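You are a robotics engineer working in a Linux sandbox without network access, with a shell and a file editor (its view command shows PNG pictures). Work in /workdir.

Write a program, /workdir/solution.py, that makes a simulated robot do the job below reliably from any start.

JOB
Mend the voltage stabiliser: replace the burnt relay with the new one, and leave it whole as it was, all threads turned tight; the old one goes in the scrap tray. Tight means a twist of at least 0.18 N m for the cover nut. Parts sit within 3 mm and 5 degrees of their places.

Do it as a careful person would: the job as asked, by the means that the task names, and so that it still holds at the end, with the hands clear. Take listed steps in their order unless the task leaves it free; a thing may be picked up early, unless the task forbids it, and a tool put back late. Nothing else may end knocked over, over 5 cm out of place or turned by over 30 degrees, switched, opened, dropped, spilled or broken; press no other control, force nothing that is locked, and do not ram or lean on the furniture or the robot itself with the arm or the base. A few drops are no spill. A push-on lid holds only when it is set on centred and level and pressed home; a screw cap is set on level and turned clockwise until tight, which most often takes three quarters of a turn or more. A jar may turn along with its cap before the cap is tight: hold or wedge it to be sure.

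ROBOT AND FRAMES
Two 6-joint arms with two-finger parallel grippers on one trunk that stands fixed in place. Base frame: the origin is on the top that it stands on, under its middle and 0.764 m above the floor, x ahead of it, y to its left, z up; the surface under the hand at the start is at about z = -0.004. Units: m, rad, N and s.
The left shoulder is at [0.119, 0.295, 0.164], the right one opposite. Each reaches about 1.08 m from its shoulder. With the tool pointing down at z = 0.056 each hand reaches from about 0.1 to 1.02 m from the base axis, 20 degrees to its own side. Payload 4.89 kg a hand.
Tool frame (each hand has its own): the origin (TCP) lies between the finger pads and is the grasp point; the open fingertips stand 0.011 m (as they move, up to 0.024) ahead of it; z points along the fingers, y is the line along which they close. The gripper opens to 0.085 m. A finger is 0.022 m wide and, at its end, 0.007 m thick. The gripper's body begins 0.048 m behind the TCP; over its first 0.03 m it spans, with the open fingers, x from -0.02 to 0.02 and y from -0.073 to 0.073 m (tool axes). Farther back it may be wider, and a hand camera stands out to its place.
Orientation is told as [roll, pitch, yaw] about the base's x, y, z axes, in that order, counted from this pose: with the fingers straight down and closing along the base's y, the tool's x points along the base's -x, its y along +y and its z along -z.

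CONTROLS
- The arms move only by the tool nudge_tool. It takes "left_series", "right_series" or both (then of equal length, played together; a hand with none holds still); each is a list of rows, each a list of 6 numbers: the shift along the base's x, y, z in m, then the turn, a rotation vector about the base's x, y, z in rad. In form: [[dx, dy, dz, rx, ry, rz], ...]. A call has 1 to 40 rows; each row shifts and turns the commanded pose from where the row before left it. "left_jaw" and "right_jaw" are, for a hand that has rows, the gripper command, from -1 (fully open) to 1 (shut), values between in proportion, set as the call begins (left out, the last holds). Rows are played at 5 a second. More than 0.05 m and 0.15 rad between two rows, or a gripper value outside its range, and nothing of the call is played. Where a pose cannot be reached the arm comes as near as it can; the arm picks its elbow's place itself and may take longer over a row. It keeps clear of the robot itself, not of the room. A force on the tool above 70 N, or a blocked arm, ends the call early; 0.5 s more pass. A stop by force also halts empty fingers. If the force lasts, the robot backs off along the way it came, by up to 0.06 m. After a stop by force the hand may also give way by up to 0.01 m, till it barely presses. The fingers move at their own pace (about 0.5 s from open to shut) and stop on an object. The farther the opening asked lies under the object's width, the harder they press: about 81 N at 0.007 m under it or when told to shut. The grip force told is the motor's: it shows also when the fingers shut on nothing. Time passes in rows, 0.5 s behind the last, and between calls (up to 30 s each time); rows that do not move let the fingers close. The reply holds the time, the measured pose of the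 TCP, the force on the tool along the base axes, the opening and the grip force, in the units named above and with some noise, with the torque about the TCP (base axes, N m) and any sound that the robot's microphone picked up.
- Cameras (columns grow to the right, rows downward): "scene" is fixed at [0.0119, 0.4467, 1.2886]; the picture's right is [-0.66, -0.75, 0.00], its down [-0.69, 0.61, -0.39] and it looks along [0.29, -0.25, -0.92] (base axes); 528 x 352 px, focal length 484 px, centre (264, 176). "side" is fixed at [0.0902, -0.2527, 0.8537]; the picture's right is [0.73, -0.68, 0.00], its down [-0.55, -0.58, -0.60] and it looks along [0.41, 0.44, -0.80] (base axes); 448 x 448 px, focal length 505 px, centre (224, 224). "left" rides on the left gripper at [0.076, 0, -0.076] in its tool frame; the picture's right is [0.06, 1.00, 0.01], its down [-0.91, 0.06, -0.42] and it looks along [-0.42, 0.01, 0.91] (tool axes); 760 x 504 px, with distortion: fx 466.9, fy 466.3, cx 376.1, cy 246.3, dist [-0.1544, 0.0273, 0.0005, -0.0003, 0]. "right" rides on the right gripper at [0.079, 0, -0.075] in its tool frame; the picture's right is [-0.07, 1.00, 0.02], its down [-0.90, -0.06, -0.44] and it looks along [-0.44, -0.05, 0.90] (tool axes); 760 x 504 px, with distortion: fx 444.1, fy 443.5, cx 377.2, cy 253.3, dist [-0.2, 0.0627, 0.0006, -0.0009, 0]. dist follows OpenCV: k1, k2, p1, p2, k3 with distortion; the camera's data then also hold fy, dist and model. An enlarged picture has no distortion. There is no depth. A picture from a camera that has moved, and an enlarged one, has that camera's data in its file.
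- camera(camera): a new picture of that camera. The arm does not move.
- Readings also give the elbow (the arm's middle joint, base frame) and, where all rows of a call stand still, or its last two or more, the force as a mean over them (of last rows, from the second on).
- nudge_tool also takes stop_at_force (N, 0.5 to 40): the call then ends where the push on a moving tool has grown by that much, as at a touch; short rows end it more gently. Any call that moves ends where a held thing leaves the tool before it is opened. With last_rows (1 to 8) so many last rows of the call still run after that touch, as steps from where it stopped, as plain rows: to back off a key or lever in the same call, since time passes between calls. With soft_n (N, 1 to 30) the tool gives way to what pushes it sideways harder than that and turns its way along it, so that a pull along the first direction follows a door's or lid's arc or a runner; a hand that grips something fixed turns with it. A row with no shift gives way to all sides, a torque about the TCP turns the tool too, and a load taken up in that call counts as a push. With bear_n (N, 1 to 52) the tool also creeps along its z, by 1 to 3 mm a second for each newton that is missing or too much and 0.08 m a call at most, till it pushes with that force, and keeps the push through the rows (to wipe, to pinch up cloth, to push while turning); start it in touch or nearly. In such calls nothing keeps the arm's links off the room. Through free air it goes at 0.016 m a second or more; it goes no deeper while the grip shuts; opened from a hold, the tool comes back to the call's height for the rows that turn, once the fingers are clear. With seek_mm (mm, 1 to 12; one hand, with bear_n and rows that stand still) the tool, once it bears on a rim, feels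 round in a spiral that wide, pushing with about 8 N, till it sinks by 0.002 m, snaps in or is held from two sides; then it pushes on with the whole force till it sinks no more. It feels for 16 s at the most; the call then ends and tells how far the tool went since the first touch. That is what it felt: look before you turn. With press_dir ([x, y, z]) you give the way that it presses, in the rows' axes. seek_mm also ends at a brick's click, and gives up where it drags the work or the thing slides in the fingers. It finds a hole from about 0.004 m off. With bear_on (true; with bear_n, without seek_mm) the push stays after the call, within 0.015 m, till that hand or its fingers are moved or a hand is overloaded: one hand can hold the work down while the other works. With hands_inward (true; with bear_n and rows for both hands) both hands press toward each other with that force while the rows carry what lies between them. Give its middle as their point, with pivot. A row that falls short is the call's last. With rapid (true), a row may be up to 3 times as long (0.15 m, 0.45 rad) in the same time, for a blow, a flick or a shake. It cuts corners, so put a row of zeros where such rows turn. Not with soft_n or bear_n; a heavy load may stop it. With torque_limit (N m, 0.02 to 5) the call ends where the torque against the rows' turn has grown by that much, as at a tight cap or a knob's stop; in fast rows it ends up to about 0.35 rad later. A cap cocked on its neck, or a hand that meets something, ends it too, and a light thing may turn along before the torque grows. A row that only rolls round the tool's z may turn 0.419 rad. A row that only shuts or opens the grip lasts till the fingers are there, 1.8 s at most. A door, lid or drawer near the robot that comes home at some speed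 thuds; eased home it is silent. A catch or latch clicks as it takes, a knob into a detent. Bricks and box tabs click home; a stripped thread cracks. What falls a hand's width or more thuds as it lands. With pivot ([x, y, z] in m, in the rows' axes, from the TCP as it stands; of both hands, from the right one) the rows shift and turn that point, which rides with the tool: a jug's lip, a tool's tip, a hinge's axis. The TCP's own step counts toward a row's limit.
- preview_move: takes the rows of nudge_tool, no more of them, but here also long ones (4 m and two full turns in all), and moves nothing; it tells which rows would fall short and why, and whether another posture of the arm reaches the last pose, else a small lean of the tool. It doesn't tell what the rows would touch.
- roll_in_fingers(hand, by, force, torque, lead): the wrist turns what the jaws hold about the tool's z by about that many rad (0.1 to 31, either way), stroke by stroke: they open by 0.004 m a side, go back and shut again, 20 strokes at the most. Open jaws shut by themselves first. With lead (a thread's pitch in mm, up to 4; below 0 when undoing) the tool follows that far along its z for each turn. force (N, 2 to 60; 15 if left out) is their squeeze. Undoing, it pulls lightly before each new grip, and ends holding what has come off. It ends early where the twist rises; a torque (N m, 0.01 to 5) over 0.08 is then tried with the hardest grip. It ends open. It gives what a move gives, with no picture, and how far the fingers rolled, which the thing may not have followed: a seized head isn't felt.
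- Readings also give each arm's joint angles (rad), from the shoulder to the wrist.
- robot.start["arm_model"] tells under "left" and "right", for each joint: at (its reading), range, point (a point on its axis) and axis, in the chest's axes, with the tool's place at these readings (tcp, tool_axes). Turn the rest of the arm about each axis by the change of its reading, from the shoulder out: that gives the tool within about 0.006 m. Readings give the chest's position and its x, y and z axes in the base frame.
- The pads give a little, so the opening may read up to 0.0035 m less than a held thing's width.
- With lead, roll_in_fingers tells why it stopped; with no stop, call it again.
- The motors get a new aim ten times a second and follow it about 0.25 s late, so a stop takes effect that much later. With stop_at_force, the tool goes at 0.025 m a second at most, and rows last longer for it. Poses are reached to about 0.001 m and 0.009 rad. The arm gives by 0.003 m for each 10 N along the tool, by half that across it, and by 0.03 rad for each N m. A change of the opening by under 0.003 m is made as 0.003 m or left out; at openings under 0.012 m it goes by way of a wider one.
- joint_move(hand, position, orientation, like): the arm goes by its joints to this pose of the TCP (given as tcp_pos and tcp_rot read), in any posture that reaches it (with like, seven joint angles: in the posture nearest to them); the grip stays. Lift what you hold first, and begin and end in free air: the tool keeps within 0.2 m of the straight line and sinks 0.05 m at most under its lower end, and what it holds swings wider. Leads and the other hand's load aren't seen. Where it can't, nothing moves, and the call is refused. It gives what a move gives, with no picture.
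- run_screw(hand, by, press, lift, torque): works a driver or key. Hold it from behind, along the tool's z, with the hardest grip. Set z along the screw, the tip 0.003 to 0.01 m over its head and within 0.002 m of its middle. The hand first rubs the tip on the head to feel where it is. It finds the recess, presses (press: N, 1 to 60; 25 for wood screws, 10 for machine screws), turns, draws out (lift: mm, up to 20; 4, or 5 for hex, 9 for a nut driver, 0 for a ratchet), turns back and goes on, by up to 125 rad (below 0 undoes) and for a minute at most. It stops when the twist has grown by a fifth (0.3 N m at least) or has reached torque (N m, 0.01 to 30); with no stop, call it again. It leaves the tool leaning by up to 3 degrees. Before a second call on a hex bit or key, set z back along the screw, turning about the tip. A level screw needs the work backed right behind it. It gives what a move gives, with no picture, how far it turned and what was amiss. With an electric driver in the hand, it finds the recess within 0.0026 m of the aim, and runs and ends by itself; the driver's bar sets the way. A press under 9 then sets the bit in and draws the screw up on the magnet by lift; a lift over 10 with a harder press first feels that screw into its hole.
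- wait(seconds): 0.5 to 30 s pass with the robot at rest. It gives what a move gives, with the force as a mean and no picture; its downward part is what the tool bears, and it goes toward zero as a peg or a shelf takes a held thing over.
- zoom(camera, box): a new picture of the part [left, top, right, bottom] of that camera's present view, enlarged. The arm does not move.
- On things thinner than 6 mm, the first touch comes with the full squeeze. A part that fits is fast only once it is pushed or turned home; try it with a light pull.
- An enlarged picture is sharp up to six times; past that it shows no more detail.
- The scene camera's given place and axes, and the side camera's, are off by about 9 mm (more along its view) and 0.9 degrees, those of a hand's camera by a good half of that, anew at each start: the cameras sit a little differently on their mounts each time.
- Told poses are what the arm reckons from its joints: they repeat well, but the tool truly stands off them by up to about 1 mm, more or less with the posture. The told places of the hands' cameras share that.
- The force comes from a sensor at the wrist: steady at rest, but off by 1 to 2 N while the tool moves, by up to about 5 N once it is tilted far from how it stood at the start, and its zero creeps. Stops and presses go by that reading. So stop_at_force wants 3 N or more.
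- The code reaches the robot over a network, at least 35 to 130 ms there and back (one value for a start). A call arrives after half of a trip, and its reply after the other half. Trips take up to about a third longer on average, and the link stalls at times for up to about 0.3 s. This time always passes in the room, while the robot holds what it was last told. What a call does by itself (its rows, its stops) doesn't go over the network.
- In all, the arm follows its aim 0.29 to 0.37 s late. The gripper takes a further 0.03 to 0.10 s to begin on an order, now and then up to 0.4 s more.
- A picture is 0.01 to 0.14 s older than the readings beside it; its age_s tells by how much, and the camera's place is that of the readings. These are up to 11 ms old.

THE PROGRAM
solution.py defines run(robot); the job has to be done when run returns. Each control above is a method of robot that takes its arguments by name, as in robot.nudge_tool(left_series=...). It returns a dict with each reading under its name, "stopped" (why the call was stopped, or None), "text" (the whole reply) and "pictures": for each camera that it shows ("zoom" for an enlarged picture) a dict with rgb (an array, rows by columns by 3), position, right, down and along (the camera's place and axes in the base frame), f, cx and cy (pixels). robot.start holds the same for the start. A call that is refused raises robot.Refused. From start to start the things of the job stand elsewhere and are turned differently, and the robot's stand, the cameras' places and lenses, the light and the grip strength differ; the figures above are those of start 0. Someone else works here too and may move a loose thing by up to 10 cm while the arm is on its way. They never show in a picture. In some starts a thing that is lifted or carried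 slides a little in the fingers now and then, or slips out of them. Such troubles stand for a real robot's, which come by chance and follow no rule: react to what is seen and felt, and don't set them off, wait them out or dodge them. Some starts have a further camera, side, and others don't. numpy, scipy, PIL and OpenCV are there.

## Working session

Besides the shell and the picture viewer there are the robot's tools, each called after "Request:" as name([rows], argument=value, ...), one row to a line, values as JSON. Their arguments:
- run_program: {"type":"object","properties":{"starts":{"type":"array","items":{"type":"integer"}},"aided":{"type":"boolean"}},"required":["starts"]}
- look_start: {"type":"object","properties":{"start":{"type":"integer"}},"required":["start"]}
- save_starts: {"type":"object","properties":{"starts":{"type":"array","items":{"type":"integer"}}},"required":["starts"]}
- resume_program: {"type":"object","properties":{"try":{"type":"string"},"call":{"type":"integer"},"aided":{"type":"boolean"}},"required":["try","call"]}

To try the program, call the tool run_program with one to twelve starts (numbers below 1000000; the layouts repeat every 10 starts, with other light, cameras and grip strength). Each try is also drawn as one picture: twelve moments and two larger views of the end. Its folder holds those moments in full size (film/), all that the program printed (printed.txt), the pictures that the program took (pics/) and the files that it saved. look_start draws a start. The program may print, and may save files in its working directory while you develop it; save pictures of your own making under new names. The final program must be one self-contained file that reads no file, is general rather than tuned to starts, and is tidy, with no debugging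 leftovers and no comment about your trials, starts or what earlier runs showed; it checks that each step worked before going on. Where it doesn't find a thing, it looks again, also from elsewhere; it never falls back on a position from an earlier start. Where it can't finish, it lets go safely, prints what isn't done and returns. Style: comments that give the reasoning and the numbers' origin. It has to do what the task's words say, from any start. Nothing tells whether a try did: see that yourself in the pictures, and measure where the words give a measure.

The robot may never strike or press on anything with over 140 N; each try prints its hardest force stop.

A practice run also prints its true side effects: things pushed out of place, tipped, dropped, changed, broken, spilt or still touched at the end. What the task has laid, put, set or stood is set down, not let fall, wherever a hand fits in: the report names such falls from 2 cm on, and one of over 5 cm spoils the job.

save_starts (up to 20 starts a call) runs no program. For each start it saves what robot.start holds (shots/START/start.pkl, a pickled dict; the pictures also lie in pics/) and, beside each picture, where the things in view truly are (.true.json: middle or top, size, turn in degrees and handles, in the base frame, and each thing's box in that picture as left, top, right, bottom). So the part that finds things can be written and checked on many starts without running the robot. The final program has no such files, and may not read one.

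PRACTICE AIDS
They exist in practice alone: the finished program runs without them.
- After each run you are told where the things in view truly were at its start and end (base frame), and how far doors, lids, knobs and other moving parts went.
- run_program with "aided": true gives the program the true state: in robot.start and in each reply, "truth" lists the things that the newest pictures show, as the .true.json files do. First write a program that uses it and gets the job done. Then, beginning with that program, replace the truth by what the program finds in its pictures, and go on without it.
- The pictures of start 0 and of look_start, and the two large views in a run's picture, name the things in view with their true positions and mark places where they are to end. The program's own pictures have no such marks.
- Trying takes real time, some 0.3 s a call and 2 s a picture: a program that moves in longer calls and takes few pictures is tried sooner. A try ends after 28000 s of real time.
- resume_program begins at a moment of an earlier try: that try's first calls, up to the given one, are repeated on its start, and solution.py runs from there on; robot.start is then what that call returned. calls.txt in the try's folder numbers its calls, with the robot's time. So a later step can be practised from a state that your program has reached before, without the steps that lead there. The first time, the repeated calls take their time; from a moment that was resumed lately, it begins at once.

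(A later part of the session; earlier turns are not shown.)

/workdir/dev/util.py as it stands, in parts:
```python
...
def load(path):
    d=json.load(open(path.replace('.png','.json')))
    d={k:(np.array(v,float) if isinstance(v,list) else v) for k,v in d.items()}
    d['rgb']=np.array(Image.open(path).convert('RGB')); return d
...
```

View /workdir/tmp/a.png

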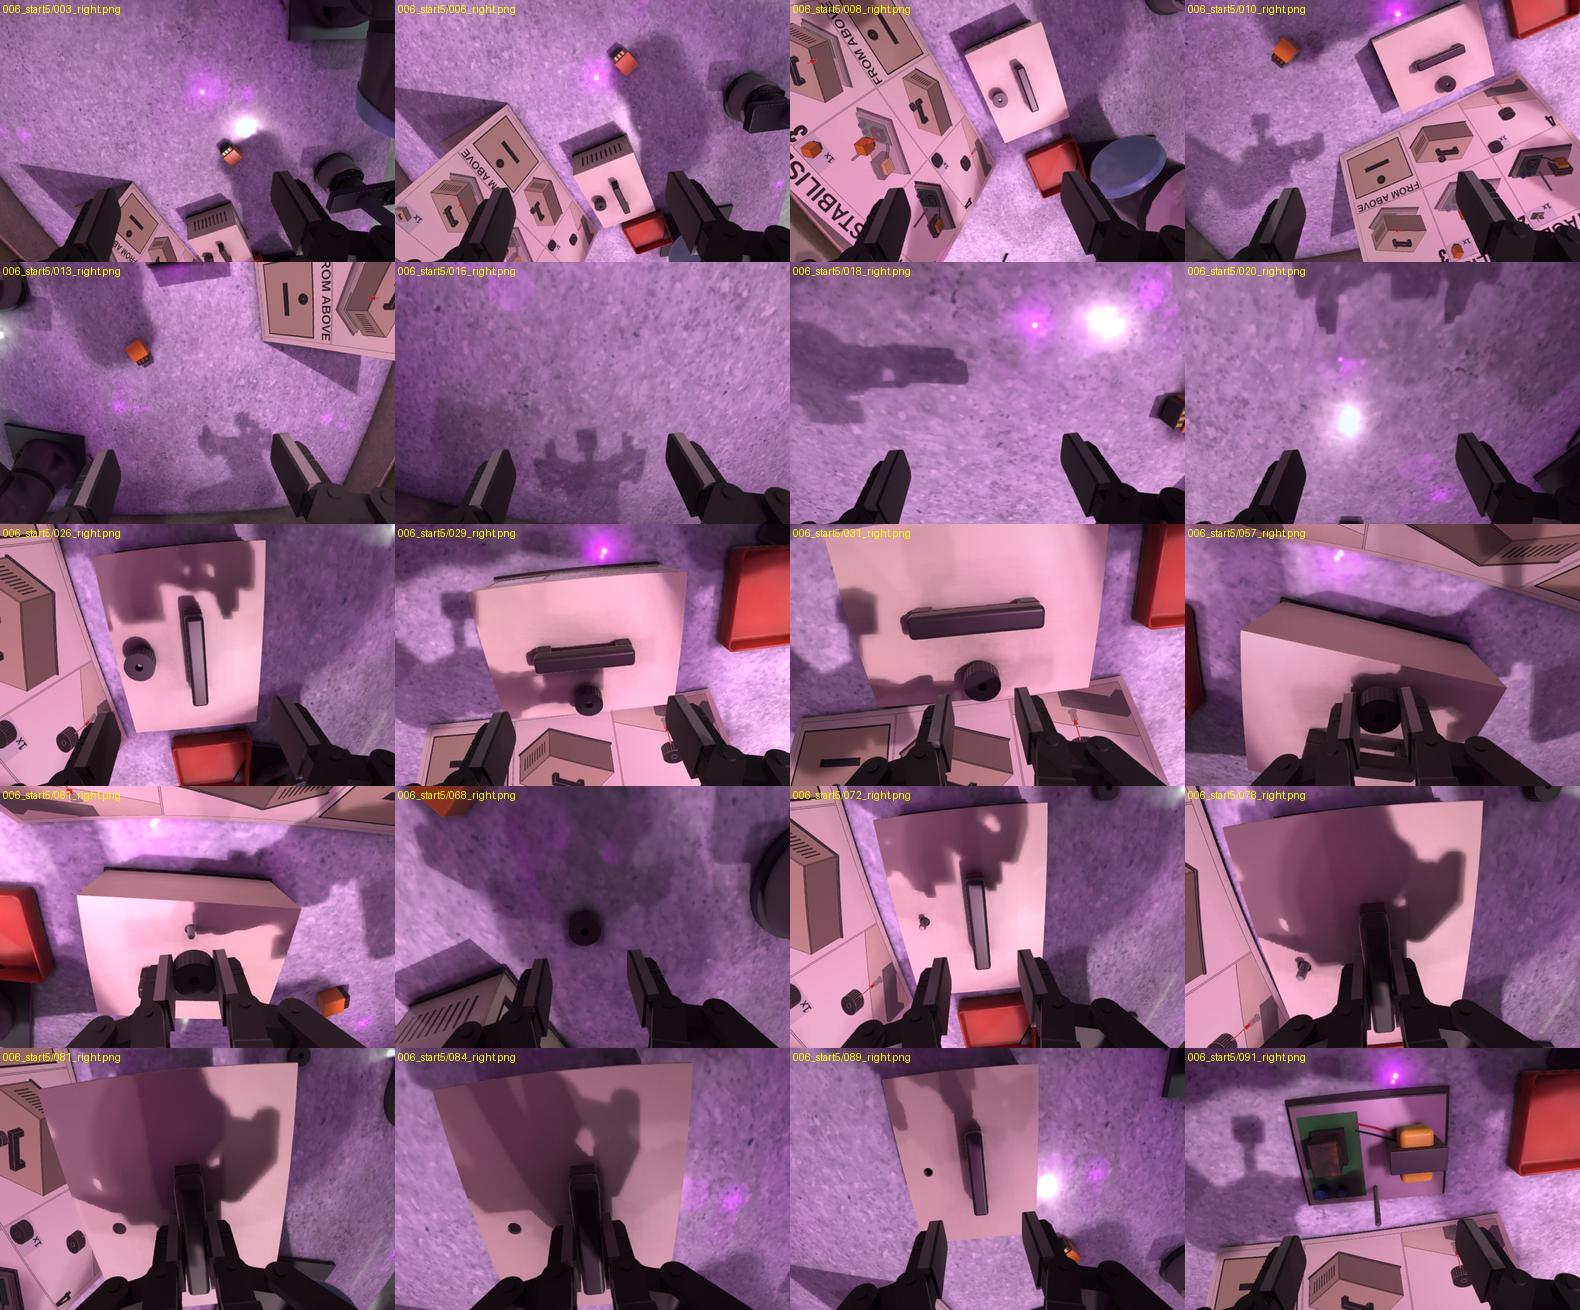

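```bash
cd /workdir && cat > dev/p1_motion.py <<'E'
import itertools

import cv2
import numpy as np
from scipy import ndimage
from scipy.optimize import least_squares
from scipy.spatial.transform import Rotation

X, Y, Z = np.eye(3)


class Trouble(Exception):
    """A step did not work; it may work when it is begun afresh."""


# ---------------------------------------------------------------- geometry
# A pose is a 4 x 4 matrix, in the base frame unless its name says otherwise.

def rot(vector):
    return Rotation.from_rotvec(vector).as_matrix()


def turn_between(a, b):
    """The rotation vector, in base axes, that turns pose a into pose b."""
    return Rotation.from_matrix(b[:3, :3] @ a[:3, :3].T).as_rotvec()


def pose(place=(0, 0, 0), axes=np.eye(3)):
    result = np.eye(4)
    result[:3, :3], result[:3, 3] = axes, place
    return result


def inv(frame):
    return pose(-frame[:3, :3].T @ frame[:3, 3], frame[:3, :3].T)


def apply(frame, points):
    return np.asarray(points, float) @ frame[:3, :3].T + frame[:3, 3]


def shifted(frame, shift):
    return pose(frame[:3, 3] + shift, frame[:3, :3])


def at_height(frame, z):
    return shifted(frame, (z - frame[2, 3]) * Z)


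def level(x, y, z, yaw):
    return pose((x, y, z), rot(yaw * Z))


def heading(vector):
    return np.arctan2(vector[1], vector[0])


def tilt(frame):
    return np.arccos(np.clip(frame[2, 2], -1, 1))


def unit(vectors):
    return vectors / (np.linalg.norm(vectors, axis=-1, keepdims=True) + 1e-12)


def hand_pose(place, yaw, lean=0.0):
    """Fingers down, camera looking toward yaw; lean > 0 tips the hand to the camera's side."""
    return pose(place, rot(yaw * Z) @ rot(-lean * Y) @ np.diag([-1.0, 1.0, -1.0]))


def tip_length(width):
    """How far the fingertips stand ahead of the TCP: their links swing on an arc."""
    return np.interp(width, [0.025, 0.033, 0.045, 0.06, 0.085], [0.024, 0.0235, 0.0218, 0.0189, 0.011])


# -------------------------------------------------------------------- arms

class Arm:
    """One arm: moves it through poses and keeps track of the pose last commanded.

    Rows shift the commanded pose, which the joints miss by up to 1 mm. Steering from single
    readings would add that miss a second time, so the command is tracked and only drawn toward
    the running mean of the readings.
    """

    def __init__(self, robot, side, readings):
        self.robot, self.side, self.readings = robot, side, readings
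        model = robot.start["arm_model"][side]
        joints = np.array(model["point"]) + robot.start["chest position"]
        tcp = np.array(model["tcp"]) + robot.start["chest position"]
        across = np.array(model["axis"][1])
        self.base = joints[0]
        self.offsets = (joints[[1, 4, 5]] - self.base) @ across
        self.links = [np.linalg.norm(np.cross(joints[b] - joints[a], across))
                      for a, b in ((1, 3), (3, 4), (5, 6))]
        self.hand_length = np.linalg.norm(tcp - joints[6])
        self.aim, self.samples = self.pose, 1

    def read(self, name):
        return np.array(self.readings[f"{self.side}_{name}"])

    @property
    def pose(self):
        axes = Rotation.from_euler("xyz", self.read("tcp_rot")).as_matrix()
        return pose(self.read("tcp_pos"), axes @ np.diag([-1.0, 1.0, -1.0]))

    @property
    def width(self):
        return float(self.read("gripper_width"))

    @property
    def holding(self):
        """The motor's force also shows on shut, empty fingers; nothing here is under 8 mm."""
        return self.read("finger_force") > 8 and self.width > 0.008

    def wrist(self, place, pointing):
        """Middle of the wrist, normal of the arm's plane and direction of the last link."""
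        middle = place - self.hand_length * pointing
        reach = (middle - self.base)[:2]
        bearing = heading(reach) - np.arcsin(np.clip(self.offsets[2] / np.linalg.norm(reach), -1, 1))
        across = rot(bearing * Z) @ Y
        return middle, across, unit(np.cross(pointing, across))

    def roll(self, frame):
        """The last joint's angle about the tool's z; its stops are at +-3.05 rad."""
        link = self.wrist(frame[:3, 3], frame[:3, 2])[2]
        return np.arctan2(link @ frame[:3, 1], -link @ frame[:3, 0])

    def rolled(self, place, pointing, roll):
        link = self.wrist(place, pointing)[2]
        return pose(place, np.column_stack([-link, np.cross(link, pointing), pointing]) @ rot(roll * Z))

    def between(self, start, end, step=0.04, turn=0.13):
        """Poses on the straight way. The last joint turns evenly, so it never meets its stop."""
        rolls = self.roll(start), self.roll(end)

        def poses(count):
            mixes = [(start * (1 - t) + end * t, rolls[0] * (1 - t) + rolls[1] * t)
                     for t in np.linspace(0, 1, count + 1)]
            return [self.rolled(mix[:3, 3], unit(mix[:3, 2]), roll) for mix, roll in mixes]

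        fastest = 6 * max(np.linalg.norm(turn_between(a, b)) for a, b in itertools.pairwise(poses(6)))
        length = np.linalg.norm(end[:3, 3] - start[:3, 3])
        return poses(max(1, int(np.ceil(max(length / step, fastest / turn) - 1e-6))))[1:]

    def note(self, reply):
        self.readings.update(reply)
        return reply

    def resync(self):
        self.aim, self.samples = self.pose, 1

    def rows(self, poses):
        return [np.r_[b[:3, 3] - a[:3, 3], turn_between(a, b)].round(6).tolist()
                for a, b in itertools.pairwise([self.aim] + poses)]

    def play(self, poses, width=None, **options):
        """One call of nudge_tool through the given poses."""
        options[f"{self.side}_series"] = self.rows(poses)
        if width is not None:
            options[f"{self.side}_jaw"] = float(np.clip(1 - 2 * width / 0.085, -1, 1))
        reply = self.note(self.robot.nudge_tool(**options))
        miss = self.pose[:3, 3] - poses[-1][:3, 3]
        free = np.linalg.norm(self.read("force")) < 3
        if reply["stopped"] or "bear_n" in options or (free and np.linalg.norm(miss) > 0.004):
            self.resync()
        elif free:
            self.samples = min(self.samples + 1, 5)
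            twist = turn_between(poses[-1], self.pose) / self.samples
            self.aim = pose(poses[-1][:3, 3] + miss / self.samples, rot(twist) @ poses[-1][:3, :3])
        else:
            self.aim = poses[-1]
        if "left the tool" in (reply["stopped"] or ""):
            raise Trouble("it slipped out of the fingers")
        return reply

    def go(self, *targets, width=None, step=0.04, turn=0.13):
        """Moves through free air; any stop on the way is trouble."""
        poses = []
        for start, end in itertools.pairwise((self.aim,) + targets):
            poses += self.between(start, end, step, turn)
        for first in range(0, len(poses), 40):
            reply = self.play(poses[first:first + 40], width)
            if reply["stopped"]:
                raise Trouble(reply["stopped"])
        if np.linalg.norm(self.pose[:3, 3] - targets[-1][:3, 3]) > 0.008:
            raise Trouble(f"the {self.side} hand fell short of its goal")

    def feel(self, shift, force=4, step=0.002):
        """Moves gently by shift, or until it touches something; tells whether it touched."""
        poses = self.between(self.aim, shifted(self.aim, shift), step)
        return any(self.play(poses[first:first + 40], stop_at_force=force)["stopped"]
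                   for first in range(0, len(poses), 40))

    def set_width(self, width):
        """Three still rows cover the gripper's delay of up to 0.5 s."""
        self.play([self.aim] * 3, width)

    def reaches(self, *targets):
        poses = []
        for start, end in itertools.pairwise((self.aim,) + targets):
            poses += self.between(start, end, 0.15, 0.5)
        try:
            reply = self.robot.preview_move(**{f"{self.side}_series": self.rows(poses)})
        except self.robot.Refused:
            return False
        return "fall short" not in reply["text"]


E
cat > dev/trace.py <<'E'

# ---- development tracing
class _Trace:
    def __init__(s, robot):
        s._r = robot; s.start = dict(robot.start); s.Refused = robot.Refused; s.n = 0; s.truth = {}; s.log=[]
        if 'arm_model' not in s.start: s.start['arm_model'] = _ARM_MODEL
        s._take(robot.start)
    def _take(s, rep):
        for x in rep.get('truth') or []: s.truth[x['name']] = x
    def __getattr__(s, name):
        f = getattr(s._r, name)
        def call(**kw):
            try: rep = f(**kw)
            except s.Refused as e:
                print('REFUSED', name, e); raise
            s.n += 1; s._take(rep)
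            if name in ('camera','zoom'):
                s.log.append({'n':s.n,'name':name,'kw':kw,**{k:v for k,v in rep.items() if k not in('pictures','text')}})
                return rep
            if name == 'preview_move':
                print('#%d preview'%s.n, rep['text'][:110]); return rep
            h = 'left' if 'left_series' in kw or kw.get('hand')=='left' else 'right'
            o = {k:(round(v,3) if isinstance(v,float) else v) for k,v in kw.items() if 'series' not in k and k!='hand'}
            ex = [l for l in rep['text'].split('\n') if not l.startswith(('left_','right_','chest','clock','right joints','left joints'))]
            ex = ' | '.join(ex).replace('the force on the tool changed by as much as was asked; the commanded pose now lies on the row\'s line, as far along as the tool got','TOUCH')
            print('#%d t%.0f %s %s'%(s.n,rep['clock'],name[:5],h[0]), rep[h+'_tcp_pos'], rep[h+'_tcp_rot'], 'F', rep[h+'_force'], 'T', rep[h+'_wrist_torque'], 'w', rep[h+'_gripper_width'], rep[h+'_finger_force'], o or '', ex)
            return rep
        return call
E
python3 - <<'E'
import pickle
d=pickle.load(open('/workdir/shots/0/start.pkl','rb'))
open('/workdir/dev/trace.py','a').write('_ARM_MODEL = %r\n'%d['arm_model'])
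E
cat > dev/aided2.py <<'E'
def V(*a): return np.array(a,float)
def project(pic, P):
    P = np.atleast_2d(P) - pic['position']
    z = P @ pic['along']; x = P @ pic['right']/z; y = P @ pic['down']/z
    if 'dist' in pic:
        k1,k2,p1,p2,k3 = pic['dist']; r2 = x*x+y*y; g = 1+k1*r2+k2*r2**2+k3*r2**3
        x, y = x*g+2*p1*x*y+p2*(r2+2*x*x), y*g+p1*(r2+2*y*y)+2*p2*x*y
    return np.c_[pic['f']*x+pic['cx'], pic.get('fy', pic['f'])*y+pic['cy']]
def run(robot):
    import pickle
    robot=_Trace(robot)
    try: job(robot)
    finally: pickle.dump(robot.log,open('log.pkl','wb'))
def job(robot):
    T=robot.truth; rd=dict(robot.start); A=Arm(robot,'right',rd); L=Arm(robot,'left',rd)
    def cam(c='right'): return A.note(robot.camera(camera=c))['pictures'][c]
    def zoom(P,half=70):
        u=project(cam(),P)[0]
        robot.zoom(camera='right',box=[int(x) for x in (max(0,u[0]-half*1.5),max(0,u[1]-half),min(760,u[0]+half*1.5),min(504,u[1]+half))])
    def tr(*names):
        for n in names: t=T[n]; print('   TRUE',n,t['centre'],t['yaw'],t['tilt'],t['foot_top_z'])
    ch=T['stabiliser chassis']; zt=ch['foot_top_z'][0]; s=ch['size'][0]/0.178; H=zt+0.18
    def frame(n='stabiliser chassis'):
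        ch=T[n]; a=np.radians(ch['yaw']); o=V(*ch['centre'][:2],ch['foot_top_z'][0])
        return a,(lambda u,v,z: o+rot(a*Z)@V(u,v,z)*s)
    def travel(g,w=None,h=None):
        h=h or H
        A.go(at_height(A.aim,max(h,A.aim[2,3])),at_height(g,max(h,g[2,3])),g,width=w)
    def retry(f,name):
        for i in range(3):
            try: return f()
            except Trouble as e:
                print('TROUBLE',e); A.go(shifted(A.aim,0.03*Z),width=0.085); cam(); cam('scene'); tr(name,'stabiliser chassis')
                robot.wait(seconds=2); cam(); cam('scene'); tr(name)
                if T[name]['tilt']>3 and name!='burnt relay': raise
    a,at=frame()
    rel=V(*T['new relay']['centre'])
    park=V(0.40,-0.28,zt) if rel[0]>0.25 else V(0.27,-0.22,zt)
    nutspot=V(0.2,0.02,zt) if rel[0]>0.25 else V(0.2,0.15,zt)
    A.go(at_height(A.aim,0.34))
    for x,y,yw in ((0.36,-0.28,1.57),(0.36,-0.08,1.57),(0.38,0.14,1.57),(0.33,0.05,0),(0.36,-0.05,-1.3)):
        A.go(hand_pose((x,y,0.34),yw)); cam()
    # stand the relay up
    ry=np.radians(T['new relay']['yaw'])
    A.go(hand_pose(rel+0.09*Z,ry+np.pi)); cam(); A.go(hand_pose(rel+0.09*Z,ry)); cam()
    def stand():
        rel=V(*T['new relay']['centre']); ry=np.radians(T['new relay']['yaw']); d=V(np.cos(ry),np.sin(ry),0)
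        g=hand_pose(rel-d*0.007+0.002*Z,ry,np.radians(35)); g=shifted(g,-g[:3,2]*0.014)
        travel(shifted(g,0.03*Z),0.055,h=zt+0.1); A.go(g,step=0.01); A.set_width(0); cam()
        c=pose(rel); ax=np.cross(Z,d)
        g2=pose(rel+(0.022*s-0.0135*s)*Z,rot((-1.0-ry)*Z)@rot(ax*np.pi/2))@inv(c)@g
        A.go(shifted(g,0.025*Z),shifted(g2,0.015*Z),shifted(g2,0.006*Z)); cam(); tr('new relay')
        A.feel(-0.015*Z); A.set_width(0.06); A.go(shifted(A.aim,0.06*Z)); cam(); tr('new relay')
        A.go(at_height(A.aim,H))
    retry(stand,'new relay')
    # nut
    travel(hand_pose(at(0,0,0.17),a+np.pi),0.085); cam(); travel(hand_pose(at(0,0.02,0.17),a+np.pi/2)); cam()
    a,at=frame(); nut=V(*T['cover nut']['centre']); tr('cover nut')
    g=hand_pose((nut[0],nut[1],T['cover nut']['foot_top_z'][0]+0.026),a+np.pi/2)
    A.go(shifted(g,0.03*Z),g,width=0.036,step=0.02)
    def spin(to,w,pre,dz=0,**kw):
        r0=A.roll(A.aim); n=int(np.ceil(abs(to-r0)/0.41)); p=shifted(A.aim,dz*Z)
        return A.play([A.aim]*pre+[p]+[p@pose(axes=rot(Z*(to-r0)*(i+1)/n)) for i in range(n)],w,**kw)
    for k in range(6):
        spin(2.9,0.035,1); spin(-2.9,0.018,3,0.0009)
    for i in range(4):
        r=A.note(robot.roll_in_fingers(hand='right',by=-31,force=30,lead=-1.0)); A.resync()
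        if r['stopped']: break
    def nut_away():
        if not A.holding:
            n=T['cover nut']; travel(hand_pose((*n['centre'][:2],n['foot_top_z'][0]+0.026),1.57),0.045); A.set_width(0)
        A.go(at_height(A.aim,zt+0.15)); cam(); tr('cover nut')
        travel(hand_pose(nutspot+0.035*Z,1.57),h=zt+0.15); cam(); tr('cover nut'); A.feel(-0.02*Z); A.set_width(0.045); A.go(at_height(A.aim,0.08)); cam(); tr('cover nut')
    retry(nut_away,'cover nut')
    def cover_up():
        a,at=frame('stabiliser cover'); travel(hand_pose(at(0,-0.006,0.165),a+np.pi),0.045); cam()
        a,at=frame('stabiliser cover'); g=hand_pose(at(0,-0.006,0.0735)+0.028*Z,a+np.pi); travel(g); A.set_width(0); cam(); tr('stabiliser cover')
        A.go(at_height(g,zt+0.205),step=0.015); cam(); tr('stabiliser cover')
    def cover_off():
        cover_up(); travel(hand_pose(park+0.112*Z,1.57)); cam(); tr('stabiliser cover'); A.feel(-0.03*Z,5); A.set_width(0.045)
    retry(cover_off,'stabiliser cover')
    travel(hand_pose(at(0,0,0.17),a+np.pi/2),0.085); cam(); travel(hand_pose(at(0.02,0,0.15),a+np.pi)); cam(); a,at=frame(); tr('burnt relay','stabiliser chassis')
    old=V(*T['burnt relay']['centre']); g=hand_pose(old+0.006*Z,a+np.pi,np.radians(32)); g=shifted(g,-g[:3,2]*0.012); g_old=g
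    travel(shifted(g,-g[:3,2]*0.05),0.048,h=zt+0.13); A.go(g,step=0.015)
    home=L.aim; gl=hand_pose(at(0.004,-0.018,0.018)+0.024*Z,a)
    try:
        L.reaches(at_height(gl,0.2),gl)
        L.go(at_height(gl,0.25),width=0); L.go(shifted(gl,0.06*Z),step=0.03); L.feel(-0.05*Z,6,0.005); L.feel(-0.02*Z,5); print(gl[:3,3])
    except Trouble as e: print('LEFT',e); return
    L.play([L.aim]*5,bear_n=48,bear_on=True); cam('scene'); cam('left')
    A.set_width(0)
    for i in range(14):
        r=A.play([shifted(A.aim,0.0015*Z)]*3); print('      L',r['left_force'],r['left_tcp_pos'])
        if 'pop' in r['text']: break
    cam(); tr('burnt relay','stabiliser chassis')
    L.go(at_height(gl,0.25)); L.go(hand_pose((0.45,0.55,0.32),0))
    def scrap():
        if not A.holding: return
        A.go(at_height(A.aim,zt+0.15)); cam(); tr('burnt relay')
        tray=V(*T['scrap']['top'])
        for yw in (2.3,3.0,1.6,3.5):
            g=hand_pose(tray+0.048*Z,yw,np.radians(32))
            if A.reaches(at_height(g,zt+0.15),g): break
        travel(g,h=zt+0.15); cam(); tr('burnt relay'); A.feel(-0.03*Z); A.set_width(0.05); A.go(at_height(A.aim,H)); cam(); tr('burnt relay')
    retry(scrap,'burnt relay')
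    travel(hand_pose(at(0.03,-0.015,0.13),a+np.pi/2),0.085); zoom(at(0.044,-0.015,0.025)); travel(hand_pose(at(0.03,-0.015,0.13),a+np.pi),h=0.1); zoom(at(0.044,-0.015,0.025))
    def insert():
        n=T['new relay']; yw=(np.radians(n['yaw'])+0.3)%np.pi-0.3
        travel(hand_pose(V(*n['centre'])+0.1*Z,yw),0.06); cam(); n=T['new relay']; tr('new relay'); yw=(np.radians(n['yaw'])+0.3)%np.pi-0.3
        g=hand_pose(V(*n['centre'])+0.02*Z,yw); travel(g,h=zt+0.1); A.set_width(0); cam()
        a,at=frame(); g=hand_pose(at(0.0437,-0.015,0.044)+0.02*Z,a+np.pi)
        travel(shifted(g,0.02*Z),h=zt+0.16); cam(); tr('new relay'); print('home z',g[2,3], old)
        A.feel(-0.025*Z,6); cam(); tr('new relay')
        for i in range(14):
            r=A.play([shifted(A.aim,-0.0015*Z)]*3)
            if r['right_force'][2]>45: break
        cam(); tr('new relay')
        for i in range(14):
            r=A.play([shifted(A.aim,0.002*Z)]*3)
            if r['right_force'][2]<-4: break
        A.set_width(0.05); A.go(at_height(A.aim,H)); cam(); tr('new relay','stabiliser chassis')
    retry(insert,'new relay')
    def cover_on():
        cover_up(); a,at=frame(); g=hand_pose(at(0,-0.006,0.08)+0.028*Z,a+np.pi)
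        A.go(at_height(g,zt+0.205)); cam(); tr('stabiliser cover'); print('home z',g[2,3])
        A.go(shifted(g,0.025*Z),step=0.015); cam(); tr('stabiliser cover'); A.feel(-0.035*Z,8); cam(); tr('stabiliser cover')
        if A.pose[2,3]>g[2,3]+0.002:
            A.play([A.aim]*3,bear_n=10,seek_mm=4); cam(); tr('stabiliser cover')
        A.set_width(0.04); A.go(at_height(A.aim,H)); cam(); tr('stabiliser cover')
    retry(cover_on,'stabiliser cover')
    def nut_on():
        n=T['cover nut']; travel(hand_pose(V(*n['centre'])+0.08*Z,1.57),0.045); zoom(n['centre']); n=T['cover nut']; tr('cover nut')
        travel(hand_pose((*n['centre'][:2],n['foot_top_z'][0]+0.027),1.57),0.045,h=0.06); A.set_width(0); cam()
        a,at=frame(); g=hand_pose(at(0,0.0405,0.092)+0.027*Z,a+np.pi/2); travel(shifted(g,0.01*Z),h=zt+0.15); cam(); tr('cover nut'); print('stud z',g[2,3])
        A.feel(-0.025*Z); cam(); tr('cover nut')
        A.play([A.aim]*3,bear_n=8,seek_mm=3); cam(); tr('cover nut')
        for i in range(6):
            r=A.note(robot.roll_in_fingers(hand='right',by=31,force=20,lead=1.0,torque=0.25)); A.resync(); cam(); tr('cover nut')
            if r['stopped']: break
    retry(nut_on,'cover nut')
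    A.go(at_height(A.aim,H),width=0.05); cam(); tr('cover nut','stabiliser cover','stabiliser chassis')
E
cat dev/p1_motion.py dev/trace.py dev/aided2.py > solution.py; python3 - <<'E'
import pickle,sys
sys.path.insert(0,'/workdir')
from solution import *
class R: start=pickle.load(open('/workdir/shots/0/start.pkl','rb'))
for s in('left','right'):
    a=Arm(R,s,dict(R.start)); print(a.base,a.offsets,a.links,a.hand_length,a.roll(a.pose),np.abs(a.rolled(a.pose[:3,3],a.pose[:3,2],a.roll(a.pose))-a.pose).max())
E
```

```text
[0.06   0.4199 0.1641] [-0.13804583 -0.00700586 -0.13404509] [np.float64(0.4250372741466839), np.float64(0.39188664422630914), np.float64(0.14140907105356781)] 0.14200003521126325 0.44065398077023676 9.99866855977416e-13
[ 0.06   -0.4201  0.1641] [0.13800137 0.00698045 0.13395471] [np.float64(0.4250076752375839), np.float64(0.3919804015773378), np.float64(0.14136977029031667)] 0.14210007037295935 0.5401198247346813 1.000088900582341e-12
```

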